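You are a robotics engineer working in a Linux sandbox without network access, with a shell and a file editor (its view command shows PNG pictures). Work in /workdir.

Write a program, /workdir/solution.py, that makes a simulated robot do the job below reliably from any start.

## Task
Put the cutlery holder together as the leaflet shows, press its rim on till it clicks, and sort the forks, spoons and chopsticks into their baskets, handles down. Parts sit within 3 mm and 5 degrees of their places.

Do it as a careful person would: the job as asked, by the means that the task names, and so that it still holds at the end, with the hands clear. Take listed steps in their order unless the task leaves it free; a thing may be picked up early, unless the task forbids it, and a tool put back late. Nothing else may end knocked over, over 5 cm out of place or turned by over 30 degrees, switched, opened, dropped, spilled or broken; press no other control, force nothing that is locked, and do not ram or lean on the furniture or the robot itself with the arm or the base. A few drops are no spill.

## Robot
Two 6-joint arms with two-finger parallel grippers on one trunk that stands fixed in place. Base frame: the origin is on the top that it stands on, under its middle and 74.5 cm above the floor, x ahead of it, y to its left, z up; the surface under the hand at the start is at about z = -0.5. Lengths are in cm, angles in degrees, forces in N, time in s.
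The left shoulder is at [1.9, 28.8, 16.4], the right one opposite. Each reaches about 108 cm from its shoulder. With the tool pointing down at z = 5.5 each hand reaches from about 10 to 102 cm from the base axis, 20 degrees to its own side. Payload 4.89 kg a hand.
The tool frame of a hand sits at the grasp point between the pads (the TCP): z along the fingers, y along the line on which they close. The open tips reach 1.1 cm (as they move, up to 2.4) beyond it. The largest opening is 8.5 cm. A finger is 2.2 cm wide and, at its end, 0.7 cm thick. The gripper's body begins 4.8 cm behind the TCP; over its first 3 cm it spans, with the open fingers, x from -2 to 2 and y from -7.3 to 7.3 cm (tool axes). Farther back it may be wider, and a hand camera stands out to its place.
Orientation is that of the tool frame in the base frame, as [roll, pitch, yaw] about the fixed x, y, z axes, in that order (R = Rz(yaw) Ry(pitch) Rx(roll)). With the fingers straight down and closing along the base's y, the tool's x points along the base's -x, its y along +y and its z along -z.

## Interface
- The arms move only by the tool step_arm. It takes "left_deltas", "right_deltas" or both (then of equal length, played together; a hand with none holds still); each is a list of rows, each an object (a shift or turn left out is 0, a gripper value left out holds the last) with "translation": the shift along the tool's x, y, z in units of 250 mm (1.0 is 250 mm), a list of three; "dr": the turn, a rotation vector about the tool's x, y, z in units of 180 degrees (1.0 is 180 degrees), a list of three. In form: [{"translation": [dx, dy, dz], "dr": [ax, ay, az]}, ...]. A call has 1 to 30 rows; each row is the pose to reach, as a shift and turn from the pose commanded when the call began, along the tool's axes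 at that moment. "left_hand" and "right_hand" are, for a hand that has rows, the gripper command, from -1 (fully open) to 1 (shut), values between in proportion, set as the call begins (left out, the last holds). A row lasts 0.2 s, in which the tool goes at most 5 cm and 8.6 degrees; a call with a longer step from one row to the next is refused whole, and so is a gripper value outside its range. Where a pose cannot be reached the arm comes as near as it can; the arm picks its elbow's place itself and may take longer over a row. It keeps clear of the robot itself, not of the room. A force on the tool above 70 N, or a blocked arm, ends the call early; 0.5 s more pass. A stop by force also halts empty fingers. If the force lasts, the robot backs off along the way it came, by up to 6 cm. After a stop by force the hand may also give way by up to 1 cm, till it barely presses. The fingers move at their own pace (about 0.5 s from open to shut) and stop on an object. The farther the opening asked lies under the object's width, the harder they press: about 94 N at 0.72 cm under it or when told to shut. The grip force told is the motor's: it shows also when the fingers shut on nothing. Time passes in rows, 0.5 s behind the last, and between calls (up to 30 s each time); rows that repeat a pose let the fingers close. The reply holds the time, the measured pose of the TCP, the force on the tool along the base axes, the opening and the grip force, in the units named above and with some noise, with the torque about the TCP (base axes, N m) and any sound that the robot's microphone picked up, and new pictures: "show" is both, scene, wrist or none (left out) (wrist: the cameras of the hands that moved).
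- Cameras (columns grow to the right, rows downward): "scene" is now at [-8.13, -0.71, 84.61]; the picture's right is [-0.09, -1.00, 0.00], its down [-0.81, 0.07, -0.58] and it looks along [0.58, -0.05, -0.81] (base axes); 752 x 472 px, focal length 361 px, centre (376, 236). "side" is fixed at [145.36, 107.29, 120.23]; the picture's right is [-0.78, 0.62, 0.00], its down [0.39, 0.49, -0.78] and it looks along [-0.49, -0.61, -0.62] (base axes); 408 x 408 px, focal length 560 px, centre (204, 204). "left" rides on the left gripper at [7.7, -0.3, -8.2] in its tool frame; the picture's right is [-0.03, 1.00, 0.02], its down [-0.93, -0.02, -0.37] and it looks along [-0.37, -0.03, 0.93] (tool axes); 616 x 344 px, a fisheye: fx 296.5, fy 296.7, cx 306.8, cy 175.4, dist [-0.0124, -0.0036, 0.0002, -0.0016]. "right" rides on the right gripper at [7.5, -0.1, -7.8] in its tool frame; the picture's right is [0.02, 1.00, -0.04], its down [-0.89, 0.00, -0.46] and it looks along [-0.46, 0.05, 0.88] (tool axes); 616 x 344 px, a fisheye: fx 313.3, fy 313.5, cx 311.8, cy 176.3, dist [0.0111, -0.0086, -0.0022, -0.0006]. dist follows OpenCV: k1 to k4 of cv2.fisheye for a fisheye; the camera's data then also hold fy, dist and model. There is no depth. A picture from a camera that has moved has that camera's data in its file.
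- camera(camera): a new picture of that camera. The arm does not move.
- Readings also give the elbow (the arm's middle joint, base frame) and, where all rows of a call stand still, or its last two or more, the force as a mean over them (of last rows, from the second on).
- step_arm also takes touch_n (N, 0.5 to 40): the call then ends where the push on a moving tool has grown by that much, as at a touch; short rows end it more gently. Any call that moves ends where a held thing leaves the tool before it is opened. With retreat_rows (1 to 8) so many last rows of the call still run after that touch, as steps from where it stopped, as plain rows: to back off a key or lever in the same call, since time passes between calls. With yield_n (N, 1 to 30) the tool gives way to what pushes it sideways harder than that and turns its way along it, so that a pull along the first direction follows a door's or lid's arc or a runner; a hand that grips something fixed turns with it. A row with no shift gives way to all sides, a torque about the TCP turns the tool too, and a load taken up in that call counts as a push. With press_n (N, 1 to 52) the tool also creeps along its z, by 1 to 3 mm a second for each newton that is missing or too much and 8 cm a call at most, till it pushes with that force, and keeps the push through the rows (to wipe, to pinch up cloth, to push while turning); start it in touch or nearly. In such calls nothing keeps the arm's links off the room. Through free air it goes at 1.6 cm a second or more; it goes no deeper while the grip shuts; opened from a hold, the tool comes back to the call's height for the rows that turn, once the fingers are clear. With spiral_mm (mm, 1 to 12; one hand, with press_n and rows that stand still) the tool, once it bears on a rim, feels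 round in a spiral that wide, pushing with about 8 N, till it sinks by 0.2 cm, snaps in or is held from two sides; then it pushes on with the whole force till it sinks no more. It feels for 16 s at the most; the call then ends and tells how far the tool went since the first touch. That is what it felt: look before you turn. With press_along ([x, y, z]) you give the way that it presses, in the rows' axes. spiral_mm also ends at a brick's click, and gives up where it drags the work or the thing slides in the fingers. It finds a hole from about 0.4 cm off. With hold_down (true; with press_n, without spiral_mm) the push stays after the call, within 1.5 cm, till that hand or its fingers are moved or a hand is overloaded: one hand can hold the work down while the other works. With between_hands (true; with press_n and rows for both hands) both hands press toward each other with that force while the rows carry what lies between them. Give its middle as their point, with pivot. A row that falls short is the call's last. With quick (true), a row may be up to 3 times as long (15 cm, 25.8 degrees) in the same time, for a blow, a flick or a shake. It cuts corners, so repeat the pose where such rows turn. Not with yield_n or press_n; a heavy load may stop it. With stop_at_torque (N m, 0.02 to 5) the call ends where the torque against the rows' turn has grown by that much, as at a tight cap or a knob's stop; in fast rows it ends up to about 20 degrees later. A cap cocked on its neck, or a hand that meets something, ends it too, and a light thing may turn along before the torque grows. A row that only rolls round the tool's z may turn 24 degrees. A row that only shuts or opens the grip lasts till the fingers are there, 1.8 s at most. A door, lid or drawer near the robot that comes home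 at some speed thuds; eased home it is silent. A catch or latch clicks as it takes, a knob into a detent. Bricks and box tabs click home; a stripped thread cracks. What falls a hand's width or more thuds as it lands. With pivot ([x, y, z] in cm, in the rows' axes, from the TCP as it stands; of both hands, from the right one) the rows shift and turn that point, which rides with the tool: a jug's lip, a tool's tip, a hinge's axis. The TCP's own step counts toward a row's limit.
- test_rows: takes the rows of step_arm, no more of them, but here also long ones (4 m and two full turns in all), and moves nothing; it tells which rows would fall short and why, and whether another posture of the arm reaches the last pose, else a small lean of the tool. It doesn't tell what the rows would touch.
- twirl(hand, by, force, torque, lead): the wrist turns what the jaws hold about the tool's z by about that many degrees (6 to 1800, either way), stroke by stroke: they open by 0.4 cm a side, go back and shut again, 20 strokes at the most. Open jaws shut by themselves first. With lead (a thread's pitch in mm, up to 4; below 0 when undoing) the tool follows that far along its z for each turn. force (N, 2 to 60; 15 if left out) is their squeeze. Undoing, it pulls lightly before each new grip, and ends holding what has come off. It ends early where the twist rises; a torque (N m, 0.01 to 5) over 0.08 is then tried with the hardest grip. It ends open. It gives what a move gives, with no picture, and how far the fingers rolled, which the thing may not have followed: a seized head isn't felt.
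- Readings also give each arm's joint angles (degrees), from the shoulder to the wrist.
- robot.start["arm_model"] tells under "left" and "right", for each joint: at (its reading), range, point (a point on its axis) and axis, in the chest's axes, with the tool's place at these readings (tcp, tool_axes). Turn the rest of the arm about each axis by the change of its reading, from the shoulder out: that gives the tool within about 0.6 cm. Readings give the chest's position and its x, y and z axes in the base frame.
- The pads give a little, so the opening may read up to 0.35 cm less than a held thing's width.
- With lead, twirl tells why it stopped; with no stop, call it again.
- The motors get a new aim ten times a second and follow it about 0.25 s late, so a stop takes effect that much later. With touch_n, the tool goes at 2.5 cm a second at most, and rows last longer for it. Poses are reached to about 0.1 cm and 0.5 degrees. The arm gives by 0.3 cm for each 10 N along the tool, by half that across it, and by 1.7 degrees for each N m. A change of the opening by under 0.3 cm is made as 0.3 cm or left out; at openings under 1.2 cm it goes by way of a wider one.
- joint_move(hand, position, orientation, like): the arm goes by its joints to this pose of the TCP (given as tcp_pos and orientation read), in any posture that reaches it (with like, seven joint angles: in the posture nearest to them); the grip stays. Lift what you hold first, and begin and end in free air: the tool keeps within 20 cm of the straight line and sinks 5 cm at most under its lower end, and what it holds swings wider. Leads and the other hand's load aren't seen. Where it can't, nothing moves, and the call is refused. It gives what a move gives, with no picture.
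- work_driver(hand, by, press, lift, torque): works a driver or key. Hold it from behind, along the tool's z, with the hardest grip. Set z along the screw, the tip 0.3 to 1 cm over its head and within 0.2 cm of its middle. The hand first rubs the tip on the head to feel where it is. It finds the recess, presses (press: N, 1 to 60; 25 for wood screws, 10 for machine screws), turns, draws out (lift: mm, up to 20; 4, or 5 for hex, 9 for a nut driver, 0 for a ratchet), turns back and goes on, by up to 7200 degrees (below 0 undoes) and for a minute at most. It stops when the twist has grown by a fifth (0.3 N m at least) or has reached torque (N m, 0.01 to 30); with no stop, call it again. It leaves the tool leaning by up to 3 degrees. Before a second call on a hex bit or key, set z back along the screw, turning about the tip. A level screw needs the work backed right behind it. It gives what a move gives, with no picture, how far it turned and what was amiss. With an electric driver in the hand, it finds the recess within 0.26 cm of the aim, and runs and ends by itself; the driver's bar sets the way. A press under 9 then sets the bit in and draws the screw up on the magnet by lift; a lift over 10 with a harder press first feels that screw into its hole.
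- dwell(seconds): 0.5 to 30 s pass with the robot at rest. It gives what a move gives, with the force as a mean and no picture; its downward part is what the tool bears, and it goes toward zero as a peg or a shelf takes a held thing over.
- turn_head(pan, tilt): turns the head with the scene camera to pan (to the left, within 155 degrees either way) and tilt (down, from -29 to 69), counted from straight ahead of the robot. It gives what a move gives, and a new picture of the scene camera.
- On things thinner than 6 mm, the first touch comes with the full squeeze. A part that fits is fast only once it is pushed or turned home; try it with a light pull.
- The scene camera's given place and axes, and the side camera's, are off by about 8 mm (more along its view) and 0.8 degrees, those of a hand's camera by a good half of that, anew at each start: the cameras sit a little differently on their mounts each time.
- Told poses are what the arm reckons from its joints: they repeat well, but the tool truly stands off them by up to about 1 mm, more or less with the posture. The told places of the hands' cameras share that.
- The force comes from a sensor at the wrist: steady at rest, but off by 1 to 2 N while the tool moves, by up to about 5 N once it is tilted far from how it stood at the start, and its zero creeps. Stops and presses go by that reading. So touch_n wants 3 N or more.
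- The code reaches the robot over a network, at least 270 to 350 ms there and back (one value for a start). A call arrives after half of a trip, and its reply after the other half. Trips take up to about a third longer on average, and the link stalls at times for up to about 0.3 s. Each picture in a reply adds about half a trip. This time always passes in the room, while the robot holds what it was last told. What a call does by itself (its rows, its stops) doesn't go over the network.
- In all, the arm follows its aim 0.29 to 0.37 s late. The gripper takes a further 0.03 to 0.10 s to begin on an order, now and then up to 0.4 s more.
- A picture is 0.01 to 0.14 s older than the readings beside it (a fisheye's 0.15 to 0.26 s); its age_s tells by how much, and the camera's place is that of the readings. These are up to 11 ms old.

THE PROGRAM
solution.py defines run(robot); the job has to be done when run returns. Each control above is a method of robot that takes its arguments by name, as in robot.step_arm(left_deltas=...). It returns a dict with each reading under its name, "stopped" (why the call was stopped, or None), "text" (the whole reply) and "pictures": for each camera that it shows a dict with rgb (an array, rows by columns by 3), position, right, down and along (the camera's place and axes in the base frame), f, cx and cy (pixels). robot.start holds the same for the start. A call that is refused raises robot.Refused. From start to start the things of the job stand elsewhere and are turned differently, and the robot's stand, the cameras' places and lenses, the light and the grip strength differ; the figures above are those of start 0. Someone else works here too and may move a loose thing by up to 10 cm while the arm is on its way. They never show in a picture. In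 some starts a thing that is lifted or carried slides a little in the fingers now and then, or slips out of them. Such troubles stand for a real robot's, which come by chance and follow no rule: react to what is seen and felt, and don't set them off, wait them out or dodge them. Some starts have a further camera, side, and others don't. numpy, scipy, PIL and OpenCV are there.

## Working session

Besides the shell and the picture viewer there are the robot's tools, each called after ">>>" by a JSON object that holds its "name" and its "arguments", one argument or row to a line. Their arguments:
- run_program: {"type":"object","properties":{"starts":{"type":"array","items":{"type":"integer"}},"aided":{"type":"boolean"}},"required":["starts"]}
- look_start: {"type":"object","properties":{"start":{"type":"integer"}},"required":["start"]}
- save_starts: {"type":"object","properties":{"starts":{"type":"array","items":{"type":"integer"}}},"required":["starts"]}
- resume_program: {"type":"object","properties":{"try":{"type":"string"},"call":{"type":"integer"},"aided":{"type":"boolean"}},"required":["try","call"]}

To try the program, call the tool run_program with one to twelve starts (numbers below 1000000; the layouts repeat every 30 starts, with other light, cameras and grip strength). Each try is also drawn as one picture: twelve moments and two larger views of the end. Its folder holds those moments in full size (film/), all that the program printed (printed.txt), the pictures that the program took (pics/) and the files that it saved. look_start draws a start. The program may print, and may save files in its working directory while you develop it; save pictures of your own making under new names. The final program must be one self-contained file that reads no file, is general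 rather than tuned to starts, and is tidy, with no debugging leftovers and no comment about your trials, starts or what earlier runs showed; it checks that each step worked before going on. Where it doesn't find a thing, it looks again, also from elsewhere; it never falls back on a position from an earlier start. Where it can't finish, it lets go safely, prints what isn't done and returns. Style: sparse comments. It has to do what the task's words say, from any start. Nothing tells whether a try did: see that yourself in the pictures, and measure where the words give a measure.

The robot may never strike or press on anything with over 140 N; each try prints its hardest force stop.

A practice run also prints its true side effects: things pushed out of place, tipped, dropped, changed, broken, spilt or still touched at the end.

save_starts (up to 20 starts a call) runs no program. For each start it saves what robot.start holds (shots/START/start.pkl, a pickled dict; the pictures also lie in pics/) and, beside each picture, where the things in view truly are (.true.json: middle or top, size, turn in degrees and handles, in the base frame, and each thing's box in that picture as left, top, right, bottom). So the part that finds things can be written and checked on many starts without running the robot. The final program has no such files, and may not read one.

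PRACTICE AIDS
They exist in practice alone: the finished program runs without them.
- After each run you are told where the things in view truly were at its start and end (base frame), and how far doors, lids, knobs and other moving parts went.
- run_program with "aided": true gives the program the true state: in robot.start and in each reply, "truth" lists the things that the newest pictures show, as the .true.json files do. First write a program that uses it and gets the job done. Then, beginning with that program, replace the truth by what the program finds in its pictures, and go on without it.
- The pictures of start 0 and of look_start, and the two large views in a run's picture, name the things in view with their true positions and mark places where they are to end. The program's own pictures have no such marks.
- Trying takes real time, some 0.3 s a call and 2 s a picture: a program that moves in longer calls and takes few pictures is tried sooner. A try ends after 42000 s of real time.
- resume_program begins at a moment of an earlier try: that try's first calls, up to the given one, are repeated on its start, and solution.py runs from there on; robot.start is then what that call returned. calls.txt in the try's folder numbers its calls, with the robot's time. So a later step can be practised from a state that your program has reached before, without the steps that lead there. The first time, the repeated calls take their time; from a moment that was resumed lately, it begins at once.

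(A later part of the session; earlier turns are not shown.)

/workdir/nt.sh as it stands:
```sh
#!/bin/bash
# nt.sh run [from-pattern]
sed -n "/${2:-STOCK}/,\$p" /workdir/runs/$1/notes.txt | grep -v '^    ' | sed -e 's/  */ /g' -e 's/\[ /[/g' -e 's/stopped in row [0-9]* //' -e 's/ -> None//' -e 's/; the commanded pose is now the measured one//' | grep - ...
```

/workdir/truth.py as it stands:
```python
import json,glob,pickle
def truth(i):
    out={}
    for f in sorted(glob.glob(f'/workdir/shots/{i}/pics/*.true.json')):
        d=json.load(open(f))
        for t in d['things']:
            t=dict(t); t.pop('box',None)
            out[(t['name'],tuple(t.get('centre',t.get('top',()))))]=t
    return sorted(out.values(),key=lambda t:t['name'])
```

>>> {"name": "run_program", "arguments": {
  "starts": [157,158,159,160,161,162,163,164,165,166,167,168]
}}

```text
start 157: the program ran to its end; ended at 1729 s after 717 calls; force stops 0; side effects: none; picture: runs/023_start157/film.png
truly, at the start (base frame, cm): steel sleeve middle [61.4, 4.4, 4.8], turned -97.0 degrees; green chopstick basket middle [34.4, -15.8, 5.8], turned -105.0 degrees; red chopstick middle [44.3, -22.9, 1.7], turned -94.0 degrees; red chopstick middle [40.5, -22.0, 1.7], turned -86.0 degrees; red chopstick middle [48.5, 40.0, 1.7], turned -80.0 degrees; red chopstick middle [44.4, 40.4, 1.4], turned -75.0 degrees; blue spoon basket middle [38.6, 44.2, 5.8], turned -75.0 degrees; cream spoon middle [55.2, -28.4, 1.2], turned 12.0 degrees; cream spoon middle [54.7, -15.3, 1.2], turned -24.0 degrees; cream spoon middle [61.7, 26.3, 1.2], turned -20.0 degrees; cream spoon middle [59.0, 40.9, 1.2], turned -157.0 degrees; red fork basket middle [47.7, -40.6, 5.0], turned 176.0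 degrees; cream fork middle [54.2, -32.7, 1.2], turned 3.0 degrees; cream fork middle [57.4, -21.5, 1.2], turned 169.0 degrees; cream fork middle [59.8, 34.0, 1.2], turned -6.0 degrees; cream fork middle [59.2, 47.4, 1.2], turned -153.0 degrees
truly, at the end (base frame, cm): steel sleeve middle [47.1, 8.6, 5.4], turned -97.0 degrees; green chopstick basket middle [46.1, 0.9, 6.4], turned -97.0 degrees; red chopstick middle [44.8, -0.8, 12.2], turned -7.0 degrees; red chopstick middle [45.0, 2.9, 12.2], turned -7.0 degrees; red chopstick middle [47.8, 2.6, 12.2], turned -174.0 degrees; red chopstick middle [47.0, -1.2, 12.2], turned 173.0 degrees; blue spoon basket middle [47.1, 8.6, 6.4], turned 83.0 degrees; cream spoon middle [45.1, 10.8, 9.5], turned 173.0 degrees; cream spoon middle [44.6, 6.7, 9.5], turned -165.0 degrees; cream spoon middle [47.5, 6.5, 9.5], turned -172.0 degrees; cream spoon middle [47.9, 10.4, 9.5], turned 176.0 degrees; red fork basket middle [48.0, 16.3, 6.4], turned -97.0 degrees; cream fork middle [48.4, 14.2, 9.9], turned -176.0 degrees; cream fork middle [48.8, 17.6, 9.9], turned -171.0 degrees; cream fork middle [45.9, 18.4, 9.9], turned 175.0 degrees; cream fork middle [45.5, 14.8, 9.9], turned 179.0 degrees
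retry: the red basket is not where it was
The holder is assembled and the cutlery is sorted.
real 1861 s, cpu 85 s

start 158: the program ran to its end; ended at 1600 s after 675 calls; force stops 0; side effects: none; picture: runs/023_start158/film.png
truly, at the start (base frame, cm): steel sleeve middle [62.2, 3.3, 4.3], turned -101.0 degrees; green chopstick basket middle [31.1, -17.6, 5.3], turned -39.0 degrees; red chopstick middle [42.6, -25.2, 1.2], turned 74.0 degrees; red chopstick middle [39.2, -24.0, 1.2], turned 71.0 degrees; red chopstick middle [49.4, 38.0, 1.2], turned -108.0 degrees; red chopstick middle [46.2, 38.0, 1.2], turned -108.0 degrees; blue spoon basket middle [40.1, 44.1, 5.3], turned -6.0 degrees; cream spoon middle [54.5, -29.6, 0.7], turned -6.0 degrees; cream spoon middle [54.0, -18.7, 0.7], turned -3.0 degrees; cream spoon middle [61.0, 22.2, 0.7], turned -34.0 degrees; cream spoon middle [62.7, 35.7, 0.7], turned 164.0 degrees; red fork basket middle [30.3, -29.9, 5.3], turned 38.0 degrees; cream fork middle [56.5, -35.9, 0.7], turned -27.0 degrees; cream fork middle [55.2, -25.0, 0.7], turned 178.0 degrees; cream fork middle [58.8, 29.9, 0.7], turned -2.0 degrees; cream fork middle [58.7, 44.5, 0.7], turned 35.0 degrees
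truly, at the end (base frame, cm): steel sleeve middle [47.0, 6.5, 4.9], turned -96.0 degrees; green chopstick basket middle [46.1, -1.2, 5.9], turned 83.0 degrees; red chopstick middle [44.3, -2.9, 11.7], turned 177.0 degrees; red chopstick middle [44.8, 0.8, 11.7], turned 177.0 degrees; red chopstick middle [47.7, 0.4, 11.7], turned 177.0 degrees; red chopstick middle [47.2, -3.2, 11.7], turned 177.0 degrees; blue spoon basket middle [47.0, 6.4, 5.9], turned 84.0 degrees; cream spoon middle [45.5, 4.2, 9.0], turned -79.0 degrees; cream spoon middle [44.9, 8.7, 9.0], turned 170.0 degrees; cream spoon middle [48.4, 3.9, 9.1], turned -77.0 degrees; cream spoon middle [47.8, 8.3, 9.0], turned 172.0 degrees; red fork basket middle [47.8, 14.0, 5.9], turned 84.0 degrees; cream fork middle [48.4, 12.2, 9.4], turned 159.0 degrees; cream fork middle [48.5, 15.5, 9.4], turned -180.0 degrees; cream fork middle [45.6, 15.6, 9.4], turned -170.0 degrees; cream fork middle [46.4, 11.9, 9.4], turned -113.0 degrees
The holder is assembled and the cutlery is sorted.
real 1739 s, cpu 70 s

start 159: the program ran to its end; ended at 1862 s after 774 calls; force stops 0; side effects: none; picture: runs/023_start159/film.png
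truly, at the start (base frame, cm): steel sleeve middle [57.8, -4.4, 4.2], turned -82.0 degrees; green chopstick basket middle [31.8, -32.6, 5.2], turned -76.0 degrees; red chopstick middle [40.5, -37.8, 1.1], turned 89.0 degrees; red chopstick middle [36.6, -37.9, 1.1], turned -103.0 degrees; red chopstick middle [42.3, 24.9, 1.1], turned 96.0 degrees; red chopstick middle [38.2, 25.2, 1.1], turned -88.0 degrees; blue spoon basket middle [32.2, 27.9, 5.2], turned 111.0 degrees; cream spoon middle [50.3, -42.4, 0.6], turned -173.0 degrees; cream spoon middle [52.9, -29.7, 0.6], turned 10.0 degrees; cream spoon middle [53.2, 11.5, 0.6], turned -176.0 degrees; cream spoon middle [52.4, 24.5, 0.6], turned 4.0 degrees; red fork basket middle [24.8, -48.7, 5.0], turned 106.0 degrees; cream fork middle [50.2, -47.8, 0.6], turned -163.0 degrees; cream fork middle [52.1, -35.8, 0.6], turned -12.0 degrees; cream fork middle [53.5, 16.8, 0.6], turned -3.0 degrees; cream fork middle [51.7, 29.3, 0.6], turned -178.0 degrees
truly, at the end (base frame, cm): steel sleeve middle [42.2, -6.4, 4.8], turned -92.0 degrees; green chopstick basket middle [42.0, -14.2, 5.8], turned -91.0 degrees; red chopstick middle [40.4, -15.9, 11.6], turned 169.0 degrees; red chopstick middle [43.3, -15.9, 11.6], turned 169.0 degrees; red chopstick middle [43.4, -12.3, 11.6], turned 169.0 degrees; red chopstick middle [40.5, -12.3, 11.6], turned 169.0 degrees; blue spoon basket middle [42.1, -6.5, 5.8], turned 88.0 degrees; cream spoon middle [39.8, -8.7, 8.9], turned -164.0 degrees; cream spoon middle [39.9, -4.6, 8.9], turned 178.0 degrees; cream spoon middle [42.7, -8.3, 8.9], turned 178.0 degrees; cream spoon middle [42.8, -4.9, 9.0], turned 178.0 degrees; red fork basket middle [42.4, 1.2, 5.8],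 turned 88.0 degrees; cream fork middle [43.0, -0.7, 9.3], turned 178.0 degrees; cream fork middle [40.2, 2.5, 9.3], turned -155.0 degrees; cream fork middle [43.1, 2.9, 9.3], turned 178.0 degrees; cream fork middle [40.0, -1.0, 9.3], turned -159.0 degrees
retry: the spoon slid in the fingers
retry: the fingers missed the spoon
retry: the spoon slid in the fingers
The holder is assembled and the cutlery is sorted.
real 1968 s, cpu 96 s

start 160: the program ran to its end; ended at 1726 s after 727 calls; force stops 0; side effects: none; picture: runs/023_start160/film.png
truly, at the start (base frame, cm): steel sleeve middle [61.0, 0.8, 4.9], turned 94.0 degrees; green chopstick basket middle [47.3, -44.8, 5.4], turned -130.0 degrees; red chopstick middle [44.8, -26.8, 1.7], turned -93.0 degrees; red chopstick middle [42.0, -26.7, 1.7], turned 84.0 degrees; red chopstick middle [44.2, 36.6, 1.7], turned -72.0 degrees; red chopstick middle [40.2, 36.3, 1.7], turned 100.0 degrees; blue spoon basket middle [35.8, -22.6, 5.9], turned 95.0 degrees; cream spoon middle [56.7, -30.5, 1.2], turned 167.0 degrees; cream spoon middle [56.9, -17.6, 1.2], turned -15.0 degrees; cream spoon middle [57.6, 23.2, 1.2], turned -163.0 degrees; cream spoon middle [56.6, 35.4, 1.2], turned 11.0 degrees; red fork basket middle [35.6, 30.9, 5.9], turned -98.0 degrees; cream fork middle [55.5, -35.2, 1.2], turned -4.0 degrees; cream fork middle [58.6, -23.1, 1.2], turned -4.0 degrees; cream fork middle [57.6, 28.5, 1.2], turned 7.0 degrees; cream fork middle [56.0, 39.5, 1.2], turned -173.0 degrees
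truly, at the end (base frame, cm): steel sleeve middle [45.5, 4.6, 5.5], turned 91.0 degrees; green chopstick basket middle [45.6, -3.2, 6.5], turned -89.0 degrees; red chopstick middle [43.9, -1.4, 12.3], turned -166.0 degrees; red chopstick middle [46.9, -4.9, 12.3], turned -166.0 degrees; red chopstick middle [44.1, -4.9, 12.3], turned -166.0 degrees; red chopstick middle [47.0, -1.3, 12.3], turned -166.0 degrees; blue spoon basket middle [45.5, 4.5, 6.5], turned -89.0 degrees; cream spoon middle [43.2, 2.2, 9.5], turned -158.0 degrees; cream spoon middle [43.2, 6.3, 9.5], turned -179.0 degrees; cream spoon middle [46.1, 2.5, 9.5], turned -167.0 degrees; cream spoon middle [46.1, 6.2, 9.5], turned -179.0 degrees; red fork basket middle [45.3, 12.3, 6.5], turned 92.0 degrees; cream fork middle [46.0, 11.0, 9.9], turned 167.0 degrees; cream fork middle [45.9, 14.0, 9.9], turned -173.0 degrees; cream fork middle [43.0, 14.1, 9.9], turned -178.0 degrees; cream fork middle [43.1, 9.9, 9.9], turned -158.0 degrees
retry: the blue basket is not where it was
The holder is assembled and the cutlery is sorted.
real 1800 s, cpu 93 s

start 161: the program ran to its end; ended at 586 s after 210 calls; force stops 0; side effects: none; picture: runs/023_start161/film.png
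truly, at the start (base frame, cm): steel sleeve middle [63.2, 7.5, 4.5], turned -86.0 degrees; green chopstick basket middle [33.6, -32.6, 5.5], turned -4.0 degrees; red chopstick middle [46.6, -25.3, 1.4], turned -95.0 degrees; red chopstick middle [43.1, -25.2, 1.4], turned -100.0 degrees; red chopstick middle [46.2, 37.1, 1.4], turned -87.0 degrees; red chopstick middle [43.3, 37.2, 1.4], turned 94.0 degrees; blue spoon basket middle [35.8, -17.7, 5.5], turned -92.0 degrees; cream spoon middle [59.4, -30.3, 0.9], turned 7.0 degrees; cream spoon middle [57.0, -17.0, 0.9], turned 5.0 degrees; cream spoon middle [60.6, 23.9, 0.9], turned -14.0 degrees; cream spoon middle [59.3, 37.1, 0.9], turned -1.0 degrees; red fork basket middle [36.2, 33.1, 5.5], turned 179.0 degrees; cream fork middle [58.0, -37.0, 0.9], turned -11.0 degrees; cream fork middle [60.0, -24.0, 0.9], turned 12.0 degrees; cream fork middle [58.4, 31.6, 0.9], turned -6.0 degrees; cream fork middle [61.9, 46.5, 0.9], turned 162.0 degrees
truly, at the end (base frame, cm): steel sleeve middle [57.8, 6.4, 5.5], turned -163.0 degrees; green chopstick basket middle [33.6, -32.6, 5.5], turned -4.0 degrees; red chopstick middle [46.6, -25.3, 1.4], turned -95.0 degrees; red chopstick middle [43.1, -25.2, 1.4], turned -100.0 degrees; red chopstick middle [46.2, 37.1, 1.4], turned -87.0 degrees; red chopstick middle [43.3, 37.2, 1.4], turned 94.0 degrees; blue spoon basket middle [35.8, -17.7, 5.5], turned -92.0 degrees; cream spoon middle [59.4, -30.3, 0.9], turned 7.0 degrees; cream spoon middle [57.0, -17.0, 0.9], turned 5.0 degrees; cream spoon middle [60.6, 23.9, 0.9], turned -14.0 degrees; cream spoon middle [59.3, 37.1, 0.9], turned -1.0 degrees; red fork basket middle [36.2, 33.1, 5.5], turned 179.0 degrees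; cream fork middle [58.0, -37.0, 0.9], turned -11.0 degrees; cream fork middle [60.0, -24.0, 0.9], turned 12.0 degrees; cream fork middle [58.4, 31.6, 0.9], turned -6.0 degrees; cream fork middle [61.9, 46.5, 0.9], turned 162.0 degrees
retry: the sleeve slipped out of the fingers
retry: the sleeve slipped out of the fingers
retry: no sleeve was found
retry: no sleeve was found
retry: no sleeve was found
retry: no sleeve was found
retry: no sleeve was found
retry: no sleeve was found
Stopped: no sleeve was found. Not done: fitting the sleeve, fitting the green basket, fitting the blue basket, fitting the red basket, fitting the rim, pressing the rim on, sorting chopstick 1, sorting chopstick 2, sorting chopstick 3, sorting chopstick 4, sorting spoon 1, sorting spoon 2, sorting spoon 3, sorting spoon 4, sorting fork 1, sorting fork 2, sorting fork 3, sorting fork 4.
real 734 s, cpu 161 s

start 162: the program ran to its end; ended at 1684 s after 691 calls; force stops 0; side effects: none; picture: runs/023_start162/film.png
truly, at the start (base frame, cm): steel sleeve middle [65.3, 11.6, 4.1], turned -83.0 degrees; green chopstick basket middle [36.8, 36.1, 5.1], turned -171.0 degrees; red chopstick middle [54.2, -22.2, 0.7], turned -104.0 degrees; red chopstick middle [49.8, -22.1, 0.9], turned 87.0 degrees; red chopstick middle [46.9, 41.0, 0.9], turned 105.0 degrees; red chopstick middle [43.5, 39.9, 0.9], turned 105.0 degrees; blue spoon basket middle [43.4, -20.0, 5.1], turned 32.0 degrees; cream spoon middle [64.8, -24.5, 0.4], turned -148.0 degrees; cream spoon middle [65.4, -12.9, 0.4], turned -154.0 degrees; cream spoon middle [59.7, 27.4, 0.4], turned 9.0 degrees; cream spoon middle [57.8, 40.3, 0.4], turned 176.0 degrees; red fork basket middle [46.3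, -40.5, 4.6], turned -14.0 degrees; cream fork middle [64.5, -30.8, 0.5], turned 17.0 degrees; cream fork middle [63.8, -19.6, 0.5], turned -145.0 degrees; cream fork middle [60.8, 35.2, 0.5], turned -160.0 degrees; cream fork middle [57.2, 51.8, 0.5], turned 57.0 degrees
truly, at the end (base frame, cm): steel sleeve middle [51.0, 9.3, 4.7], turned -83.0 degrees; green chopstick basket middle [51.9, 1.7, 5.7], turned 97.0 degrees; red chopstick middle [50.7, -0.3, 11.5], turned -170.0 degrees; red chopstick middle [50.4, 3.4, 11.5], turned -170.0 degrees; red chopstick middle [53.6, 0.2, 11.5], turned -170.0 degrees; red chopstick middle [53.0, 3.4, 11.5], turned -170.0 degrees; blue spoon basket middle [51.1, 9.3, 5.7], turned 96.0 degrees; cream spoon middle [51.6, 11.2, 8.8], turned -174.0 degrees; cream spoon middle [51.9, 7.5, 8.7], turned -171.0 degrees; cream spoon middle [48.6, 10.9, 8.7], turned -174.0 degrees; cream spoon middle [49.5, 6.6, 8.8], turned -112.0 degrees; red fork basket middle [50.2, 17.0, 5.7], turned 96.0 degrees; cream fork middle [51.7, 19.0, 9.2], turned 6.0 degrees; cream fork middle [51.1, 14.7, 9.1], turned -150.0 degrees; cream fork middle [48.1, 14.4, 9.1], turned -155.0 degrees; cream fork middle [47.8, 19.1, 9.1], turned 154.0 degrees
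The holder is assembled and the cutlery is sorted.
real 1752 s, cpu 77 s

start 163: the program ran to its end; ended at 1650 s after 692 calls; force stops 0; side effects: none; picture: runs/023_start163/film.png
truly, at the start (base frame, cm): steel sleeve middle [69.8, 10.5, 4.5], turned -92.0 degrees; green chopstick basket middle [41.0, -36.3, 5.2], turned -73.0 degrees; red chopstick middle [53.0, -20.3, 1.4], turned -81.0 degrees; red chopstick middle [48.2, -19.9, 1.4], turned -84.0 degrees; red chopstick middle [54.5, 42.8, 1.4], turned 94.0 degrees; red chopstick middle [50.7, 42.9, 1.4], turned 94.0 degrees; blue spoon basket middle [44.5, 37.7, 5.5], turned -120.0 degrees; cream spoon middle [64.2, -25.0, 0.9], turned 1.0 degrees; cream spoon middle [62.0, -12.1, 0.9], turned 168.0 degrees; cream spoon middle [63.9, 30.9, 0.9], turned -179.0 degrees; cream spoon middle [65.7, 42.6, 0.9], turned 5.0 degrees; red fork basket middle [54.2, -38.7, 5.1], turned -50.0 degrees; cream fork middle [64.5, -30.6, 0.9], turned -160.0 degrees; cream fork middle [63.7, -19.6, 0.9], turned 0.0 degrees; cream fork middle [64.9, 35.7, 0.9], turned -11.0 degrees; cream fork middle [62.8, 55.3, 0.7], turned -47.0 degrees
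truly, at the end (base frame, cm): steel sleeve middle [54.1, 11.0, 5.1], turned -92.0 degrees; green chopstick basket middle [53.8, 3.3, 6.1], turned 88.0 degrees; red chopstick middle [52.3, 5.2, 11.9], turned 172.0 degrees; red chopstick middle [52.3, 1.6, 11.9], turned 172.0 degrees; red chopstick middle [55.2, 1.4, 11.9], turned 172.0 degrees; red chopstick middle [55.2, 5.1, 11.9], turned 172.0 degrees; blue spoon basket middle [54.1, 11.1, 6.1], turned 88.0 degrees; cream spoon middle [54.8, 13.0, 9.2], turned 168.0 degrees; cream spoon middle [54.7, 9.3, 9.2], turned 178.0 degrees; cream spoon middle [51.8, 8.9, 9.2], turned -160.0 degrees; cream spoon middle [51.9, 13.0, 9.2], turned 176.0 degrees; red fork basket middle [54.4, 18.8, 6.1], turned 88.0 degrees; cream fork middle [55.1, 20.8, 9.6], turned 176.0 degrees; cream fork middle [55.1, 17.0, 9.7], turned 178.0 degrees; cream fork middle [52.2, 20.2, 9.6], turned -164.0 degrees; cream fork middle [52.0, 16.6, 9.6], turned -161.0 degrees
The holder is assembled and the cutlery is sorted.
real 1785 s, cpu 68 s

start 164: the program ran to its end; ended at 1735 s after 721 calls; force stops 0; side effects: none; picture: runs/023_start164/film.png
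truly, at the start (base frame, cm): steel sleeve middle [60.6, 7.8, 4.5], turned -83.0 degrees; green chopstick basket middle [35.7, -16.1, 5.5], turned -96.0 degrees; red chopstick middle [44.9, -20.9, 1.4], turned -98.0 degrees; red chopstick middle [40.6, -21.5, 1.4], turned 86.0 degrees; red chopstick middle [44.4, 42.2, 1.4], turned 82.0 degrees; red chopstick middle [40.4, 41.2, 1.4], turned 83.0 degrees; blue spoon basket middle [32.3, 39.6, 5.5], turned 28.0 degrees; cream spoon middle [56.1, -25.4, 0.9], turned 7.0 degrees; cream spoon middle [57.4, -11.8, 0.9], turned 164.0 degrees; cream spoon middle [54.1, 29.7, 0.9], turned -5.0 degrees; cream spoon middle [55.9, 42.1, 0.9], turned -1.0 degrees; red fork basket middle [28.3, -35.8, 5.1], turned -73.0 degrees; cream fork middle [54.2, -31.2, 0.9], turned 5.0 degrees; cream fork middle [55.7, -20.2, 0.9], turned 6.0 degrees; cream fork middle [54.4, 34.5, 0.9], turned -171.0 degrees; cream fork middle [57.2, 51.9, 0.8], turned -47.0 degrees
truly, at the end (base frame, cm): steel sleeve middle [45.4, 10.3, 5.1], turned 90.0 degrees; green chopstick basket middle [45.3, 2.6, 6.1], turned -90.0 degrees; red chopstick middle [43.8, 0.9, 11.9], turned -155.0 degrees; red chopstick middle [43.9, 4.4, 11.9], turned -155.0 degrees; red chopstick middle [46.8, 4.5, 11.9], turned -155.0 degrees; red chopstick middle [46.8, 0.9, 11.9], turned -155.0 degrees; blue spoon basket middle [45.4, 10.3, 6.1], turned 90.0 degrees; cream spoon middle [43.1, 12.1, 9.2], turned -180.0 degrees; cream spoon middle [43.1, 8.0, 9.2], turned -158.0 degrees; cream spoon middle [46.0, 8.6, 9.2], turned -180.0 degrees; cream spoon middle [45.9, 12.2, 9.2], turned -180.0 degrees; red fork basket middle [45.4, 18.1, 6.1], turned -90.0 degrees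; cream fork middle [46.0, 16.3, 9.5], turned -178.0 degrees; cream fork middle [46.0, 19.6, 9.5], turned -170.0 degrees; cream fork middle [43.1, 16.0, 9.5], turned -173.0 degrees; cream fork middle [43.1, 19.9, 9.5], turned -180.0 degrees
retry: the sleeve is not where it was
The holder is assembled and the cutlery is sorted.
real 1906 s, cpu 95 s

start 165: the program ran to its end; ended at 2311 s after 935 calls; force stops 0; side effects: none; picture: runs/023_start165/film.png
truly, at the start (base frame, cm): steel sleeve middle [58.8, 4.5, 4.7], turned -77.0 degrees; green chopstick basket middle [31.8, 28.3, 5.7], turned -81.0 degrees; red chopstick middle [42.8, -27.3, 1.6], turned -78.0 degrees; red chopstick middle [38.5, -27.3, 1.6], turned 95.0 degrees; red chopstick middle [40.4, 36.0, 1.6], turned 97.0 degrees; red chopstick middle [37.1, 35.1, 1.6], turned 101.0 degrees; blue spoon basket middle [33.2, -33.0, 5.7], turned -173.0 degrees; cream spoon middle [53.6, -30.3, 1.1], turned 5.0 degrees; cream spoon middle [55.3, -19.0, 1.1], turned 172.0 degrees; cream spoon middle [51.3, 21.6, 1.1], turned -161.0 degrees; cream spoon middle [54.4, 33.2, 1.1], turned -180.0 degrees; red fork basket middle [32.4, -43.8, 5.4], turned -39.0 degrees; cream fork middle [55.0, -35.4, 1.1], turned -4.0 degrees; cream fork middle [52.7, -24.3, 1.1], turned -12.0 degrees; cream fork middle [54.4, 28.3, 1.1], turned 6.0 degrees; cream fork middle [50.3, 38.5, 1.1], turned -10.0 degrees
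truly, at the end (base frame, cm): steel sleeve middle [42.3, 4.3, 5.3], turned -88.0 degrees; green chopstick basket middle [42.5, -3.5, 6.3], turned -88.0 degrees; red chopstick middle [40.9, -1.6, 12.1], turned 175.0 degrees; red chopstick middle [41.1, -5.3, 12.1], turned 175.0 degrees; red chopstick middle [43.9, -1.6, 12.1], turned 175.0 degrees; red chopstick middle [44.0, -5.2, 12.1], turned 175.0 degrees; blue spoon basket middle [42.2, 4.3, 6.3], turned -88.0 degrees; cream spoon middle [39.9, 5.9, 9.4], turned -171.0 degrees; cream spoon middle [40.0, 1.9, 9.4], turned -156.0 degrees; cream spoon middle [43.3, 6.6, 9.4], turned 129.0 degrees; cream spoon middle [42.9, 2.0, 9.4], turned -157.0 degrees; red fork basket middle [42.0, 12.0, 6.3], turned 92.0 degrees; cream fork middle [42.7, 10.6, 9.8], turned 170.0 degrees; cream fork middle [39.6, 13.3, 9.7], turned -156.0 degrees; cream fork middle [39.7, 9.7, 9.7], turned -158.0 degrees; cream fork middle [48.8, 6.4, 0.9], turned -94.0 degrees
retry: the spoon slipped out of the fingers
retry: the fork slipped out of the fingers
retry: the fork slipped out of the fingers
retry: the fork is not where it was
retry: the fork is not where it was
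retry: no fork was found
retry: the fork is not where it was
retry: the fork is not where it was
retry: no fork was found
retry: the fork is not where it was
retry: the fork is not where it was
Stopped: the fork is not where it was. Not done: sorting fork 4.
real 2377 s, cpu 172 s

start 166: the program ran to its end; ended at 1626 s after 666 calls; force stops 0; side effects: none; picture: runs/023_start166/film.png
truly, at the start (base frame, cm): steel sleeve middle [62.9, -3.2, 4.8], turned -93.0 degrees; green chopstick basket middle [32.1, -37.1, 5.8], turned -134.0 degrees; red chopstick middle [44.3, -35.1, 1.7], turned -98.0 degrees; red chopstick middle [40.8, -34.9, 1.7], turned -104.0 degrees; red chopstick middle [47.8, 27.7, 1.7], turned 78.0 degrees; red chopstick middle [44.0, 28.1, 1.7], turned -111.0 degrees; blue spoon basket middle [35.3, -25.2, 5.8], turned 78.0 degrees; cream spoon middle [58.1, -39.1, 1.2], turned 8.0 degrees; cream spoon middle [57.1, -27.9, 1.2], turned 155.0 degrees; cream spoon middle [58.1, 15.6, 1.2], turned 0.0 degrees; cream spoon middle [58.2, 24.8, 1.2], turned 179.0 degrees; red fork basket middle [60.8, 39.5, 5.8], turned 148.0 degrees; cream fork middle [54.1, -44.3, 1.2], turned 0.0 degrees; cream fork middle [57.3, -34.5, 1.2], turned -171.0 degrees; cream fork middle [60.4, 20.1, 1.2], turned 7.0 degrees; cream fork middle [60.5, 31.6, 1.2], turned -175.0 degrees
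truly, at the end (base frame, cm): steel sleeve middle [46.9, -3.4, 5.4], turned -93.0 degrees; green chopstick basket middle [46.5, -11.2, 6.4], turned -93.0 degrees; red chopstick middle [48.0, -9.5, 12.2], turned -167.0 degrees; red chopstick middle [47.8, -13.1, 12.2], turned -167.0 degrees; red chopstick middle [44.8, -12.9, 12.2], turned -167.0 degrees; red chopstick middle [45.0, -9.4, 12.2], turned -167.0 degrees; blue spoon basket middle [46.9, -3.4, 6.4], turned 88.0 degrees; cream spoon middle [47.6, -1.6, 9.5], turned 172.0 degrees; cream spoon middle [47.5, -5.7, 9.5], turned -160.0 degrees; cream spoon middle [45.6, -1.4, 9.5], turned 84.0 degrees; cream spoon middle [44.6, -5.2, 9.5], turned 178.0 degrees; red fork basket middle [47.2, 4.3, 6.4], turned 87.0 degrees; cream fork middle [44.9, 6.2, 9.8], turned 177.0 degrees; cream fork middle [47.7, 2.4, 9.8], turned 177.0 degrees; cream fork middle [47.9, 6.6, 9.8], turned 153.0 degrees; cream fork middle [44.8, 2.1, 9.8], turned -158.0 degrees
The holder is assembled and the cutlery is sorted.
real 1767 s, cpu 67 s

start 167: the program ran to its end; ended at 1730 s after 742 calls; force stops 0; side effects: none; picture: runs/023_start167/film.png
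truly, at the start (base frame, cm): steel sleeve middle [58.3, -1.6, 4.6], turned -101.0 degrees; green chopstick basket middle [30.0, -29.0, 5.6], turned 142.0 degrees; red chopstick middle [41.1, -34.1, 1.5], turned -101.0 degrees; red chopstick middle [37.7, -33.8, 1.5], turned 82.0 degrees; red chopstick middle [41.2, 29.0, 1.5], turned -94.0 degrees; red chopstick middle [37.0, 29.3, 1.5], turned 98.0 degrees; blue spoon basket middle [28.3, -39.3, 5.6], turned 24.0 degrees; cream spoon middle [55.1, -37.9, 1.0], turned 4.0 degrees; cream spoon middle [54.3, -24.8, 1.0], turned 12.0 degrees; cream spoon middle [54.8, 17.1, 1.0], turned 0.0 degrees; cream spoon middle [51.7, 27.0, 1.0], turned 14.0 degrees; red fork basket middle [29.9, 28.9, 5.6], turned 48.0 degrees; cream fork middle [51.5, -41.8, 1.0], turned 1.0 degrees; cream fork middle [54.9, -30.8, 1.0], turned -2.0 degrees; cream fork middle [53.1, 22.1, 1.0], turned -4.0 degrees; cream fork middle [58.8, 40.8, 0.7], turned -89.0 degrees
truly, at the end (base frame, cm): steel sleeve middle [42.0, -2.2, 5.2], turned -90.0 degrees; green chopstick basket middle [41.9, -10.0, 6.2], turned -90.0 degrees; red chopstick middle [43.2, -11.8, 12.0], turned 179.0 degrees; red chopstick middle [43.3, -8.1, 12.0], turned 179.0 degrees; red chopstick middle [40.4, -8.2, 12.0], turned 179.0 degrees; red chopstick middle [40.4, -11.8, 12.0], turned 179.0 degrees; blue spoon basket middle [41.9, -2.3, 6.2], turned -90.0 degrees; cream spoon middle [43.6, -0.4, 9.3], turned 0.0 degrees; cream spoon middle [42.5, -3.6, 9.3], turned 158.0 degrees; cream spoon middle [39.6, -0.3, 9.3], turned 175.0 degrees; cream spoon middle [40.0, -4.9, 9.3], turned -117.0 degrees; red fork basket middle [41.8, 5.6, 6.2], turned -90.0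 degrees; cream fork middle [39.5, 7.3, 9.7], turned 177.0 degrees; cream fork middle [39.7, 3.2, 9.7], turned -157.0 degrees; cream fork middle [42.4, 4.2, 9.7], turned 168.0 degrees; cream fork middle [42.4, 7.5, 9.7], turned 175.0 degrees
retry: the sleeve is not where it was
The holder is assembled and the cutlery is sorted.
real 1875 s, cpu 97 s

start 168: the program ran to its end; ended at 2319 s after 958 calls; force stops 0; side effects: none; picture: runs/023_start168/film.png
truly, at the start (base frame, cm): steel sleeve middle [71.2, -1.3, 4.2], turned 87.0 degrees; green chopstick basket middle [40.0, -28.0, 5.2], turned -35.0 degrees; red chopstick middle [52.2, -21.1, 1.1], turned 79.0 degrees; red chopstick middle [48.3, -20.7, 1.1], turned -105.0 degrees; red chopstick middle [56.3, 41.9, 0.8], turned 66.0 degrees; red chopstick middle [52.0, 41.6, 1.1], turned -103.0 degrees; blue spoon basket middle [42.1, -16.5, 5.2], turned 168.0 degrees; cream spoon middle [62.5, -24.6, 0.6], turned -1.0 degrees; cream spoon middle [60.0, -38.8, -0.2], turned -3.0 degrees; cream spoon middle [67.3, 27.5, 0.6], turned 51.0 degrees; cream spoon middle [66.1, 39.1, 0.6], turned -12.0 degrees; red fork basket middle [45.5, 36.9, 5.2], turned 87.0 degrees; cream fork middle [61.9, -32.2, 0.6], turned 10.0 degrees; cream fork middle [64.4, -17.9, 0.6], turned -15.0 degrees; cream fork middle [67.9, 44.6, 0.6], turned -5.0 degrees; cream fork middle [68.6, 52.2, 0.6], turned 147.0 degrees
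truly, at the end (base frame, cm): steel sleeve middle [53.5, 12.5, 4.8], turned 85.0 degrees; green chopstick basket middle [52.6, 4.8, 5.8], turned 85.0 degrees; red chopstick middle [54.3, 2.9, 11.6], turned -5.0 degrees; red chopstick middle [51.2, 3.2, 11.6], turned -5.0 degrees; red chopstick middle [54.4, 6.4, 11.6], turned -5.0 degrees; red chopstick middle [51.4, 6.8, 11.6], turned 175.0 degrees; blue spoon basket middle [53.5, 12.6, 5.8], turned -96.0 degrees; cream spoon middle [53.8, 10.2, 8.9], turned -164.0 degrees; cream spoon middle [54.4, 14.7, 8.9], turned 157.0 degrees; cream spoon middle [51.0, 10.9, 8.9], turned 174.0 degrees; cream spoon middle [52.1, 14.6, 9.0], turned 37.0 degrees; red fork basket middle [54.1, 20.2, 5.8], turned -95.0 degrees; cream fork middle [51.9, 22.2, 9.3], turned 175.0 degrees; cream fork middle [54.8, 17.9, 9.3], turned -164.0 degrees; cream fork middle [51.6, 18.9, 9.3], turned 162.0 degrees; cream fork middle [54.9, 22.1, 9.3], turned 169.0 degrees
retry: the spoon slid in the fingers
retry: the spoon slipped out of the fingers
retry: the spoon slipped out of the fingers
retry: the spoon slid in the fingers
retry: the spoon slipped out of the fingers
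retry: the spoon does not go into its slot
retry: the spoon slid in the fingers
retry: the spoon slid in the fingers
The holder is assembled and the cutlery is sorted.
real 2426 s, cpu 130 s
```

```bash
cd /workdir && ./nt.sh 023_start161 | cut -c1-170 | head -70; cat dbg.py
```

```text
#60 STOCK fo(58,-37,-0.2) sp(59,37,0.0) sp(59,-30,-0.2) ch(47,-25,0.1) sp(61,24,0.0) sp(57,-17,-0.1) ch(43,37,0.2) fo(60,-24,-0.1) ch(43,-25,0.1) gr(34,-33,-0.2) fo(58,32
#60 PLAN sleeve left tilt 0 open 8.5 cost 0.9
#62 confirm (sleeve[63.15 7.5 0.29][0. 0. 4.6],(View)) -> True
#64 confirm (sleeve[63.14 7.52 0.29][0. 0. 4.6],(View,View)) -> True
#68 shut left 6.79
#69 take (left,sleeve[63.14 7.52 0.29][0. 0. 4.6],Grasp) ->
#70 TEXT (left hand): the held thing left the tool
#70 LOST sleeve 0.0 [62.81 7.42 11.88][-122.3 -131.6 -0.2]
#70 RETRY the sleeve slipped out of the fingers
#76 holder [0.15 0.19 0. ][0. 0. 0.1] 0.12
#89 holder [0. -0.02 0. ][0. 0. 0.] 0.94
#89 STOCK fo(58,-37,-0.0) sp(59,-30,0.0) fo(58,32,-0.1) sp(59,37,-0.0) sp(57,-17,-0.1) ch(43,-25,0.2) ch(47,-25,0.2) fo(60,-24,0.0) bl(36,-18,-0.2) ch(46,37,0.2) ri(37,6,
#89 PLAN sleeve left tilt 0 open 8.5 cost 1.2
#92 confirm (sleeve[64.47 7.54 0.29][0. 0. 2.5],(View)) -> True
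#94 confirm (sleeve[64.47 7.51 0.29][0. 0. 2.5],(View,View)) -> True
#98 shut left 6.79
#99 take (left,sleeve[64.47 7.51 0.29][0. 0. 2.5],Grasp) ->
#100 TEXT (left hand): the held thing left the tool
#100 LOST sleeve 1.39 [55.72 6.07 12.55][3.8 179.9 -0.2]
#100 RETRY the sleeve slipped out of the fingers
#106 holder [0.13 0.01 0. ][0. 0. -0.3] 0.08
#119 holder [-0.01 -0.01 0. ][0. 0. -0.] 0.80
#119 STOCK sp(59,37,-0.0) sp(60,-30,-0.2) sp(57,-17,-0.2) sp(61,24,-0.0) fo(58,32,-0.0) ch(43,-25,0.1) fo(58,-37,-0.3) fo(62,47,0.0) ch(47,-25,0.1) fo(60,-24,-0.2) ri(37,
#119 RETRY no sleeve was found
#123 holder [0.26 -0.01 0. ][0. 0. -0.] 0.16
#137 holder [0.01 0.01 0. ][0. 0. -0.] 0.90
#137 STOCK sp(59,37,0.1) ch(47,-25,0.2) sp(61,24,-0.1) sp(57,-17,-0.1) sp(59,-30,-0.1) ch(43,-25,0.2) fo(60,-24,-0.1) fo(58,32,0.1) fo(62,46,0.2) bl(36,-18,-0.1) fo(58,-3
#137 RETRY no sleeve was found
#141 holder [0.01 0.14 0. ][0. 0. -0.1] 0.14
#155 holder [0.02 -0.05 0. ][0. 0. -0.1] 0.62
#155 STOCK sp(57,-17,-0.1) ch(47,-25,0.1) sp(59,-30,-0.0) sp(59,37,-0.0) sp(61,24,-0.1) ch(43,-25,0.0) fo(62,47,-0.0) ch(43,37,0.1) ch(46,37,0.1) fo(58,32,-0.1) fo(58,-37
#155 RETRY no sleeve was found
#159 holder [0.05 -0.05 0. ][0. 0. -0.1] 0.14
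#173 holder [0.02 -0.04 0. ][0. 0. -0.1] 0.83
#173 STOCK sp(59,-30,-0.1) sp(61,24,-0.0) sp(57,-17,-0.1) ch(47,-25,0.1) sp(59,37,-0.0) fo(58,32,-0.0) ch(43,37,0.1) fo(58,-37,-0.1) ch(43,-25,0.1) bl(36,-18,-0.1) fo(60,
#173 RETRY no sleeve was found
#177 holder [0.25 -0.06 0. ][0. 0. 0.] 0.16
#191 holder [0.03 -0.01 0. ][0. 0. -0.1] 0.85
#191 STOCK sp(59,37,0.1) sp(59,-30,-0.0) sp(61,24,-0.1) sp(57,-17,-0.1) fo(60,-24,-0.0) fo(62,47,0.0) bl(36,-18,-0.1) ch(47,-25,0.1) gr(34,-33,-0.1) ch(43,-25,0.1) ch(43,
#191 RETRY no sleeve was found
#195 holder [0.03 0.09 0. ][0. 0. -0.] 0.12
#209 holder [0.03 -0.07 0. ][0. 0. -0.1] 0.69
#209 STOCK ch(47,-25,0.0) sp(59,37,0.1) sp(61,24,-0.0) sp(57,-17,-0.0) ch(43,-25,-0.1) sp(59,-30,-0.0) fo(58,32,-0.1) fo(60,-24,0.1) fo(62,47,-0.0) gr(34,-33,-0.1) fo(58,
#209 RETRY no sleeve was found
import glob,pickle,json,time,os,sys
for f in sorted(glob.glob('/workdir/src/*.py')): exec(compile(open(f).read(),f,'exec'))
np.set_printoptions(suppress=True,precision=2,linewidth=170)
def loadpic(f):
    d=json.load(open(f[:-4]+'.json')); d['rgb']=cv2.imread(f)[:,:,::-1].copy(); return d
def draw(view,items,sc=2,reach=3,gamma=0.7,crop=None):
    im=cv2.resize((255*(view.rgb.clip(0,255)/255)**gamma).astype(np.uint8)[:,:,::-1],None,fx=sc,fy=sc,interpolation=cv2.INTER_CUBIC)
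    P=lambda uv:tuple(np.round(((uv+.5)*sc-.5)*16).astype(int)); al=[]
    for shape,T in items:
        f=shape.match(view,T,reach)
        for p,uv,s in zip(view.project(apply(T,f[0])),f[2],f[3]):
            cv2.circle(im,P(p),20,(0,255,255),-1,cv2.LINE_AA,4); al.append(p)
            if s>0: cv2.line(im,P(p),P(uv),(255,0,255),1,cv2.LINE_AA,4)
    if crop:
        c=(np.min(al,0)+np.max(al,0))/2*sc if al else np.array(im.shape[1::-1])/2
        im=cv2.getRectSubPix(im,crop,tuple(map(float,np.round(c)-.5)))
    return im
def sheet(ims,cols,out='/workdir/v/a.png'):
    ims=list(ims)
    h=max(i.shape[0] for i in ims);w=max(i.shape[1] for i in ims)
    ims=[cv2.copyMakeBorder(np.ascontiguousarray(i),0,h-i.shape[0],0,w-i.shape[1],0) for i in ims]
    while len(ims)%cols: ims.append(np.zeros_like(ims[0]))
    cv2.imwrite(out,np.vstack([np.hstack(ims[i:i+cols]) for i in range(0,len(ims),cols)]))
def ps(T): return '%s %s'%(T[:3,3].round(2),rotvec(T).round(1))
def label(im,t): im=np.ascontiguousarray(im); cv2.putText(im,str(t),(3,13),0,0.45,(0,255,255),1); return im
def loadsurvey(d):
    tray,leaf,out=pickle.load(open(d+'/survey.pkl','rb')); V=[]
    for o in out:
        v=View.__new__(View); v.__dict__=o; v.rgb=v.rgb.astype(np.float32); v.blinds=Boxes([Box(*b) for b in o['blinds']]+[b.at(leaf) for b in LEAFLET.boxes]); V.append(v)
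    return tray,leaf,V
SURV=sorted(os.path.dirname(f) for f in glob.glob('/workdir/runs/*/survey.pkl'))
def startof(d): return int(d.rstrip('/').split('start')[-1])
from truth import truth
class Log:
    def __init__(s,d):
        s.d=d=glob.glob('/workdir/runs/'+d)[-1] if not os.path.isdir(d) else d; s.start,s.calls=pickle.load(open(d+'/log.pkl','rb'))
    def readings(s,n):
        r=dict(s.start)
        for c in s.calls[:n]:
            if isinstance(c[2],dict): r.update(c[2])
        return r
    def tool(s,n,h):
        r=s.readings(n); T=shift(*r[h+'_tcp_pos']); T[:3,:3]=Rotation.from_euler('xyz',r[h+'_orientation'],degrees=True).as_matrix(); return T
    def pic(s,n):
        h,p=next(iter(s.calls[n-1][2]['pictures'].items())); f=sorted(glob.glob('%s/pics/*_%s.png'%(s.d,h)),key=lambda f:int(os.path.basename(f).split('_')[0]))[sum(1 for c in s.calls[:n] if isinstance(c[2],dict) and h in c[2]['pictures'])]; return h,dict(p,rgb=cv2.imread(f)[:,:,::-1].copy())
    def shots(s): return [(n+1,c[1]['camera']) for n,c in enumerate(s.calls) if c[0]=='camera']
    def view(s,n,mount=np.eye(4)):
        r=s.readings(n); return View(s.pic(n)[1],mount,[b.at(s.tool(n,h)) for h in ('left','right') for b in finger_boxes(r[h+'_width'])])
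import re
def mounts(L):
    txt=open(L.d+'/notes.txt').read(); return {m[0]:twist(np.array(eval(m[1]))) for m in re.findall(r'MOUNT (\w+) (\[.*?\])',txt)}
def P(s):
    v=np.array(re.findall(r'-?\d+\.?\d*',s),float); return twist(v)
def lview(L,n): return L.view(n,mounts(L)[L.calls[n-1][1]['camera']])
def takes(L):
    txt=open(L.d+'/notes.txt').read(); out=[]
    for n,h,name,p in re.findall(r'#(\d+) +take \((\w+),([a-z ]+)(\[.*?\]\[.*?\]),Grasp\) ->',txt):
        n=int(n); k=max(j for j in range(n) if L.calls[j][1].get(h+'_hand')==1.0); out.append((n,h,name,P(p),inv(L.tool(k,h))@P(p)))
    return out
def calls(L,a,b):
    for n in range(a,b+1):
        c=L.calls[n-1]; r=c[2]; h='left' if 'left_deltas' in c[1] else 'right'
        if c[0]=='camera': print(n,'cam',c[1]['camera']); continue
        print(n,h[0],len(c[1].get(h+'_deltas',[])),{k[-6:]:np.round(v,2) for k,v in c[1].items() if 'deltas' not in k and k!='press_along'} or '',r.get(h+'_tcp_pos'),r.get(h+'_contact_force'),r.get(h+'_width'),(r.get('stopped') or '')[11:17],r.get('heard',''))
def piece_blinds(L,n,H):
    txt=open(L.d+'/notes.txt').read(); out=[]; K={k.name:k for k in KINDS}
    for m,name,sl in re.findall(r'#(\d+) stands (\w+) \[.*?\]\[.*?\] \[(.*?)\]',txt):
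        if int(m)<n:
            k=K[name]; half=(0.3,0.3) if k is CHOPSTICK else (0.5,1.2)
            out.append(Box((-half[0],-half[1],0),(*half,np.ptp(k.shape.spine[:,0])+.4),H@shift(*map(float,sl.split()[:2]),.6)))
    for m,h,name,p,hold in takes(L):
        if m<n and not any(c[1].get(h+'_hand',1)<1 for c in L.calls[m:n]) and L.readings(n)[h+'_width']>.2:
            out+=[b.at(L.tool(n,h)@hold) for b in K[name].shape.boxes]
    return out
HOLDERS=(('019_start36',flat(43.2,1.6,.17,-5.5)),('019_start31',flat(44.9,-3.2,.37,2.7)),('019_start35',flat(47.55,3.6,.02,3.2)))
def notes(L): return open(L.d+'/notes.txt').read()
def tray0(L): return P(re.findall(r'MOUNT \w+ \[.*?\] \S+ (.*)',notes(L))[-1])
def holder(L): return P(re.findall(r'stands \w+ (\[.*?\]\[.*?\])',notes(L))[-1])
def moves(L):
    lk={h:Linkage(np.add(L.start["chest position"], L.start["arm_model"][h]["point"][0])) for h in ('left','right')}
    for n,c in enumerate(L.calls,1):
        if c[0]=='step_arm' and isinstance(c[2],dict):
            h='left' if 'left_deltas' in c[1] else 'right'; r=c[2]
            T=shift(*r[h+'_tcp_pos']); T[:3,:3]=Rotation.from_euler('xyz',r[h+'_orientation'],degrees=True).as_matrix()
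            a=lk[h].angles(T[None]); cs,rad=lk[h].spheres(a,hand_spheres(r[h+'_width'])); yield n,h,T,a[0],cs[0],rad,r
def crop(L,n,p,sc=2.2,size=(620,400)):
    v=lview(L,n); c=v.project(np.array(p,float)); im=cv2.resize((255*(v.rgb/255)**.7).astype(np.uint8)[:,:,::-1],None,fx=sc,fy=sc,interpolation=cv2.INTER_CUBIC)
    return label(cv2.getRectSubPix(im,size,tuple(map(float,c*sc))),'%s #%d'%(L.d[-3:],n))
```

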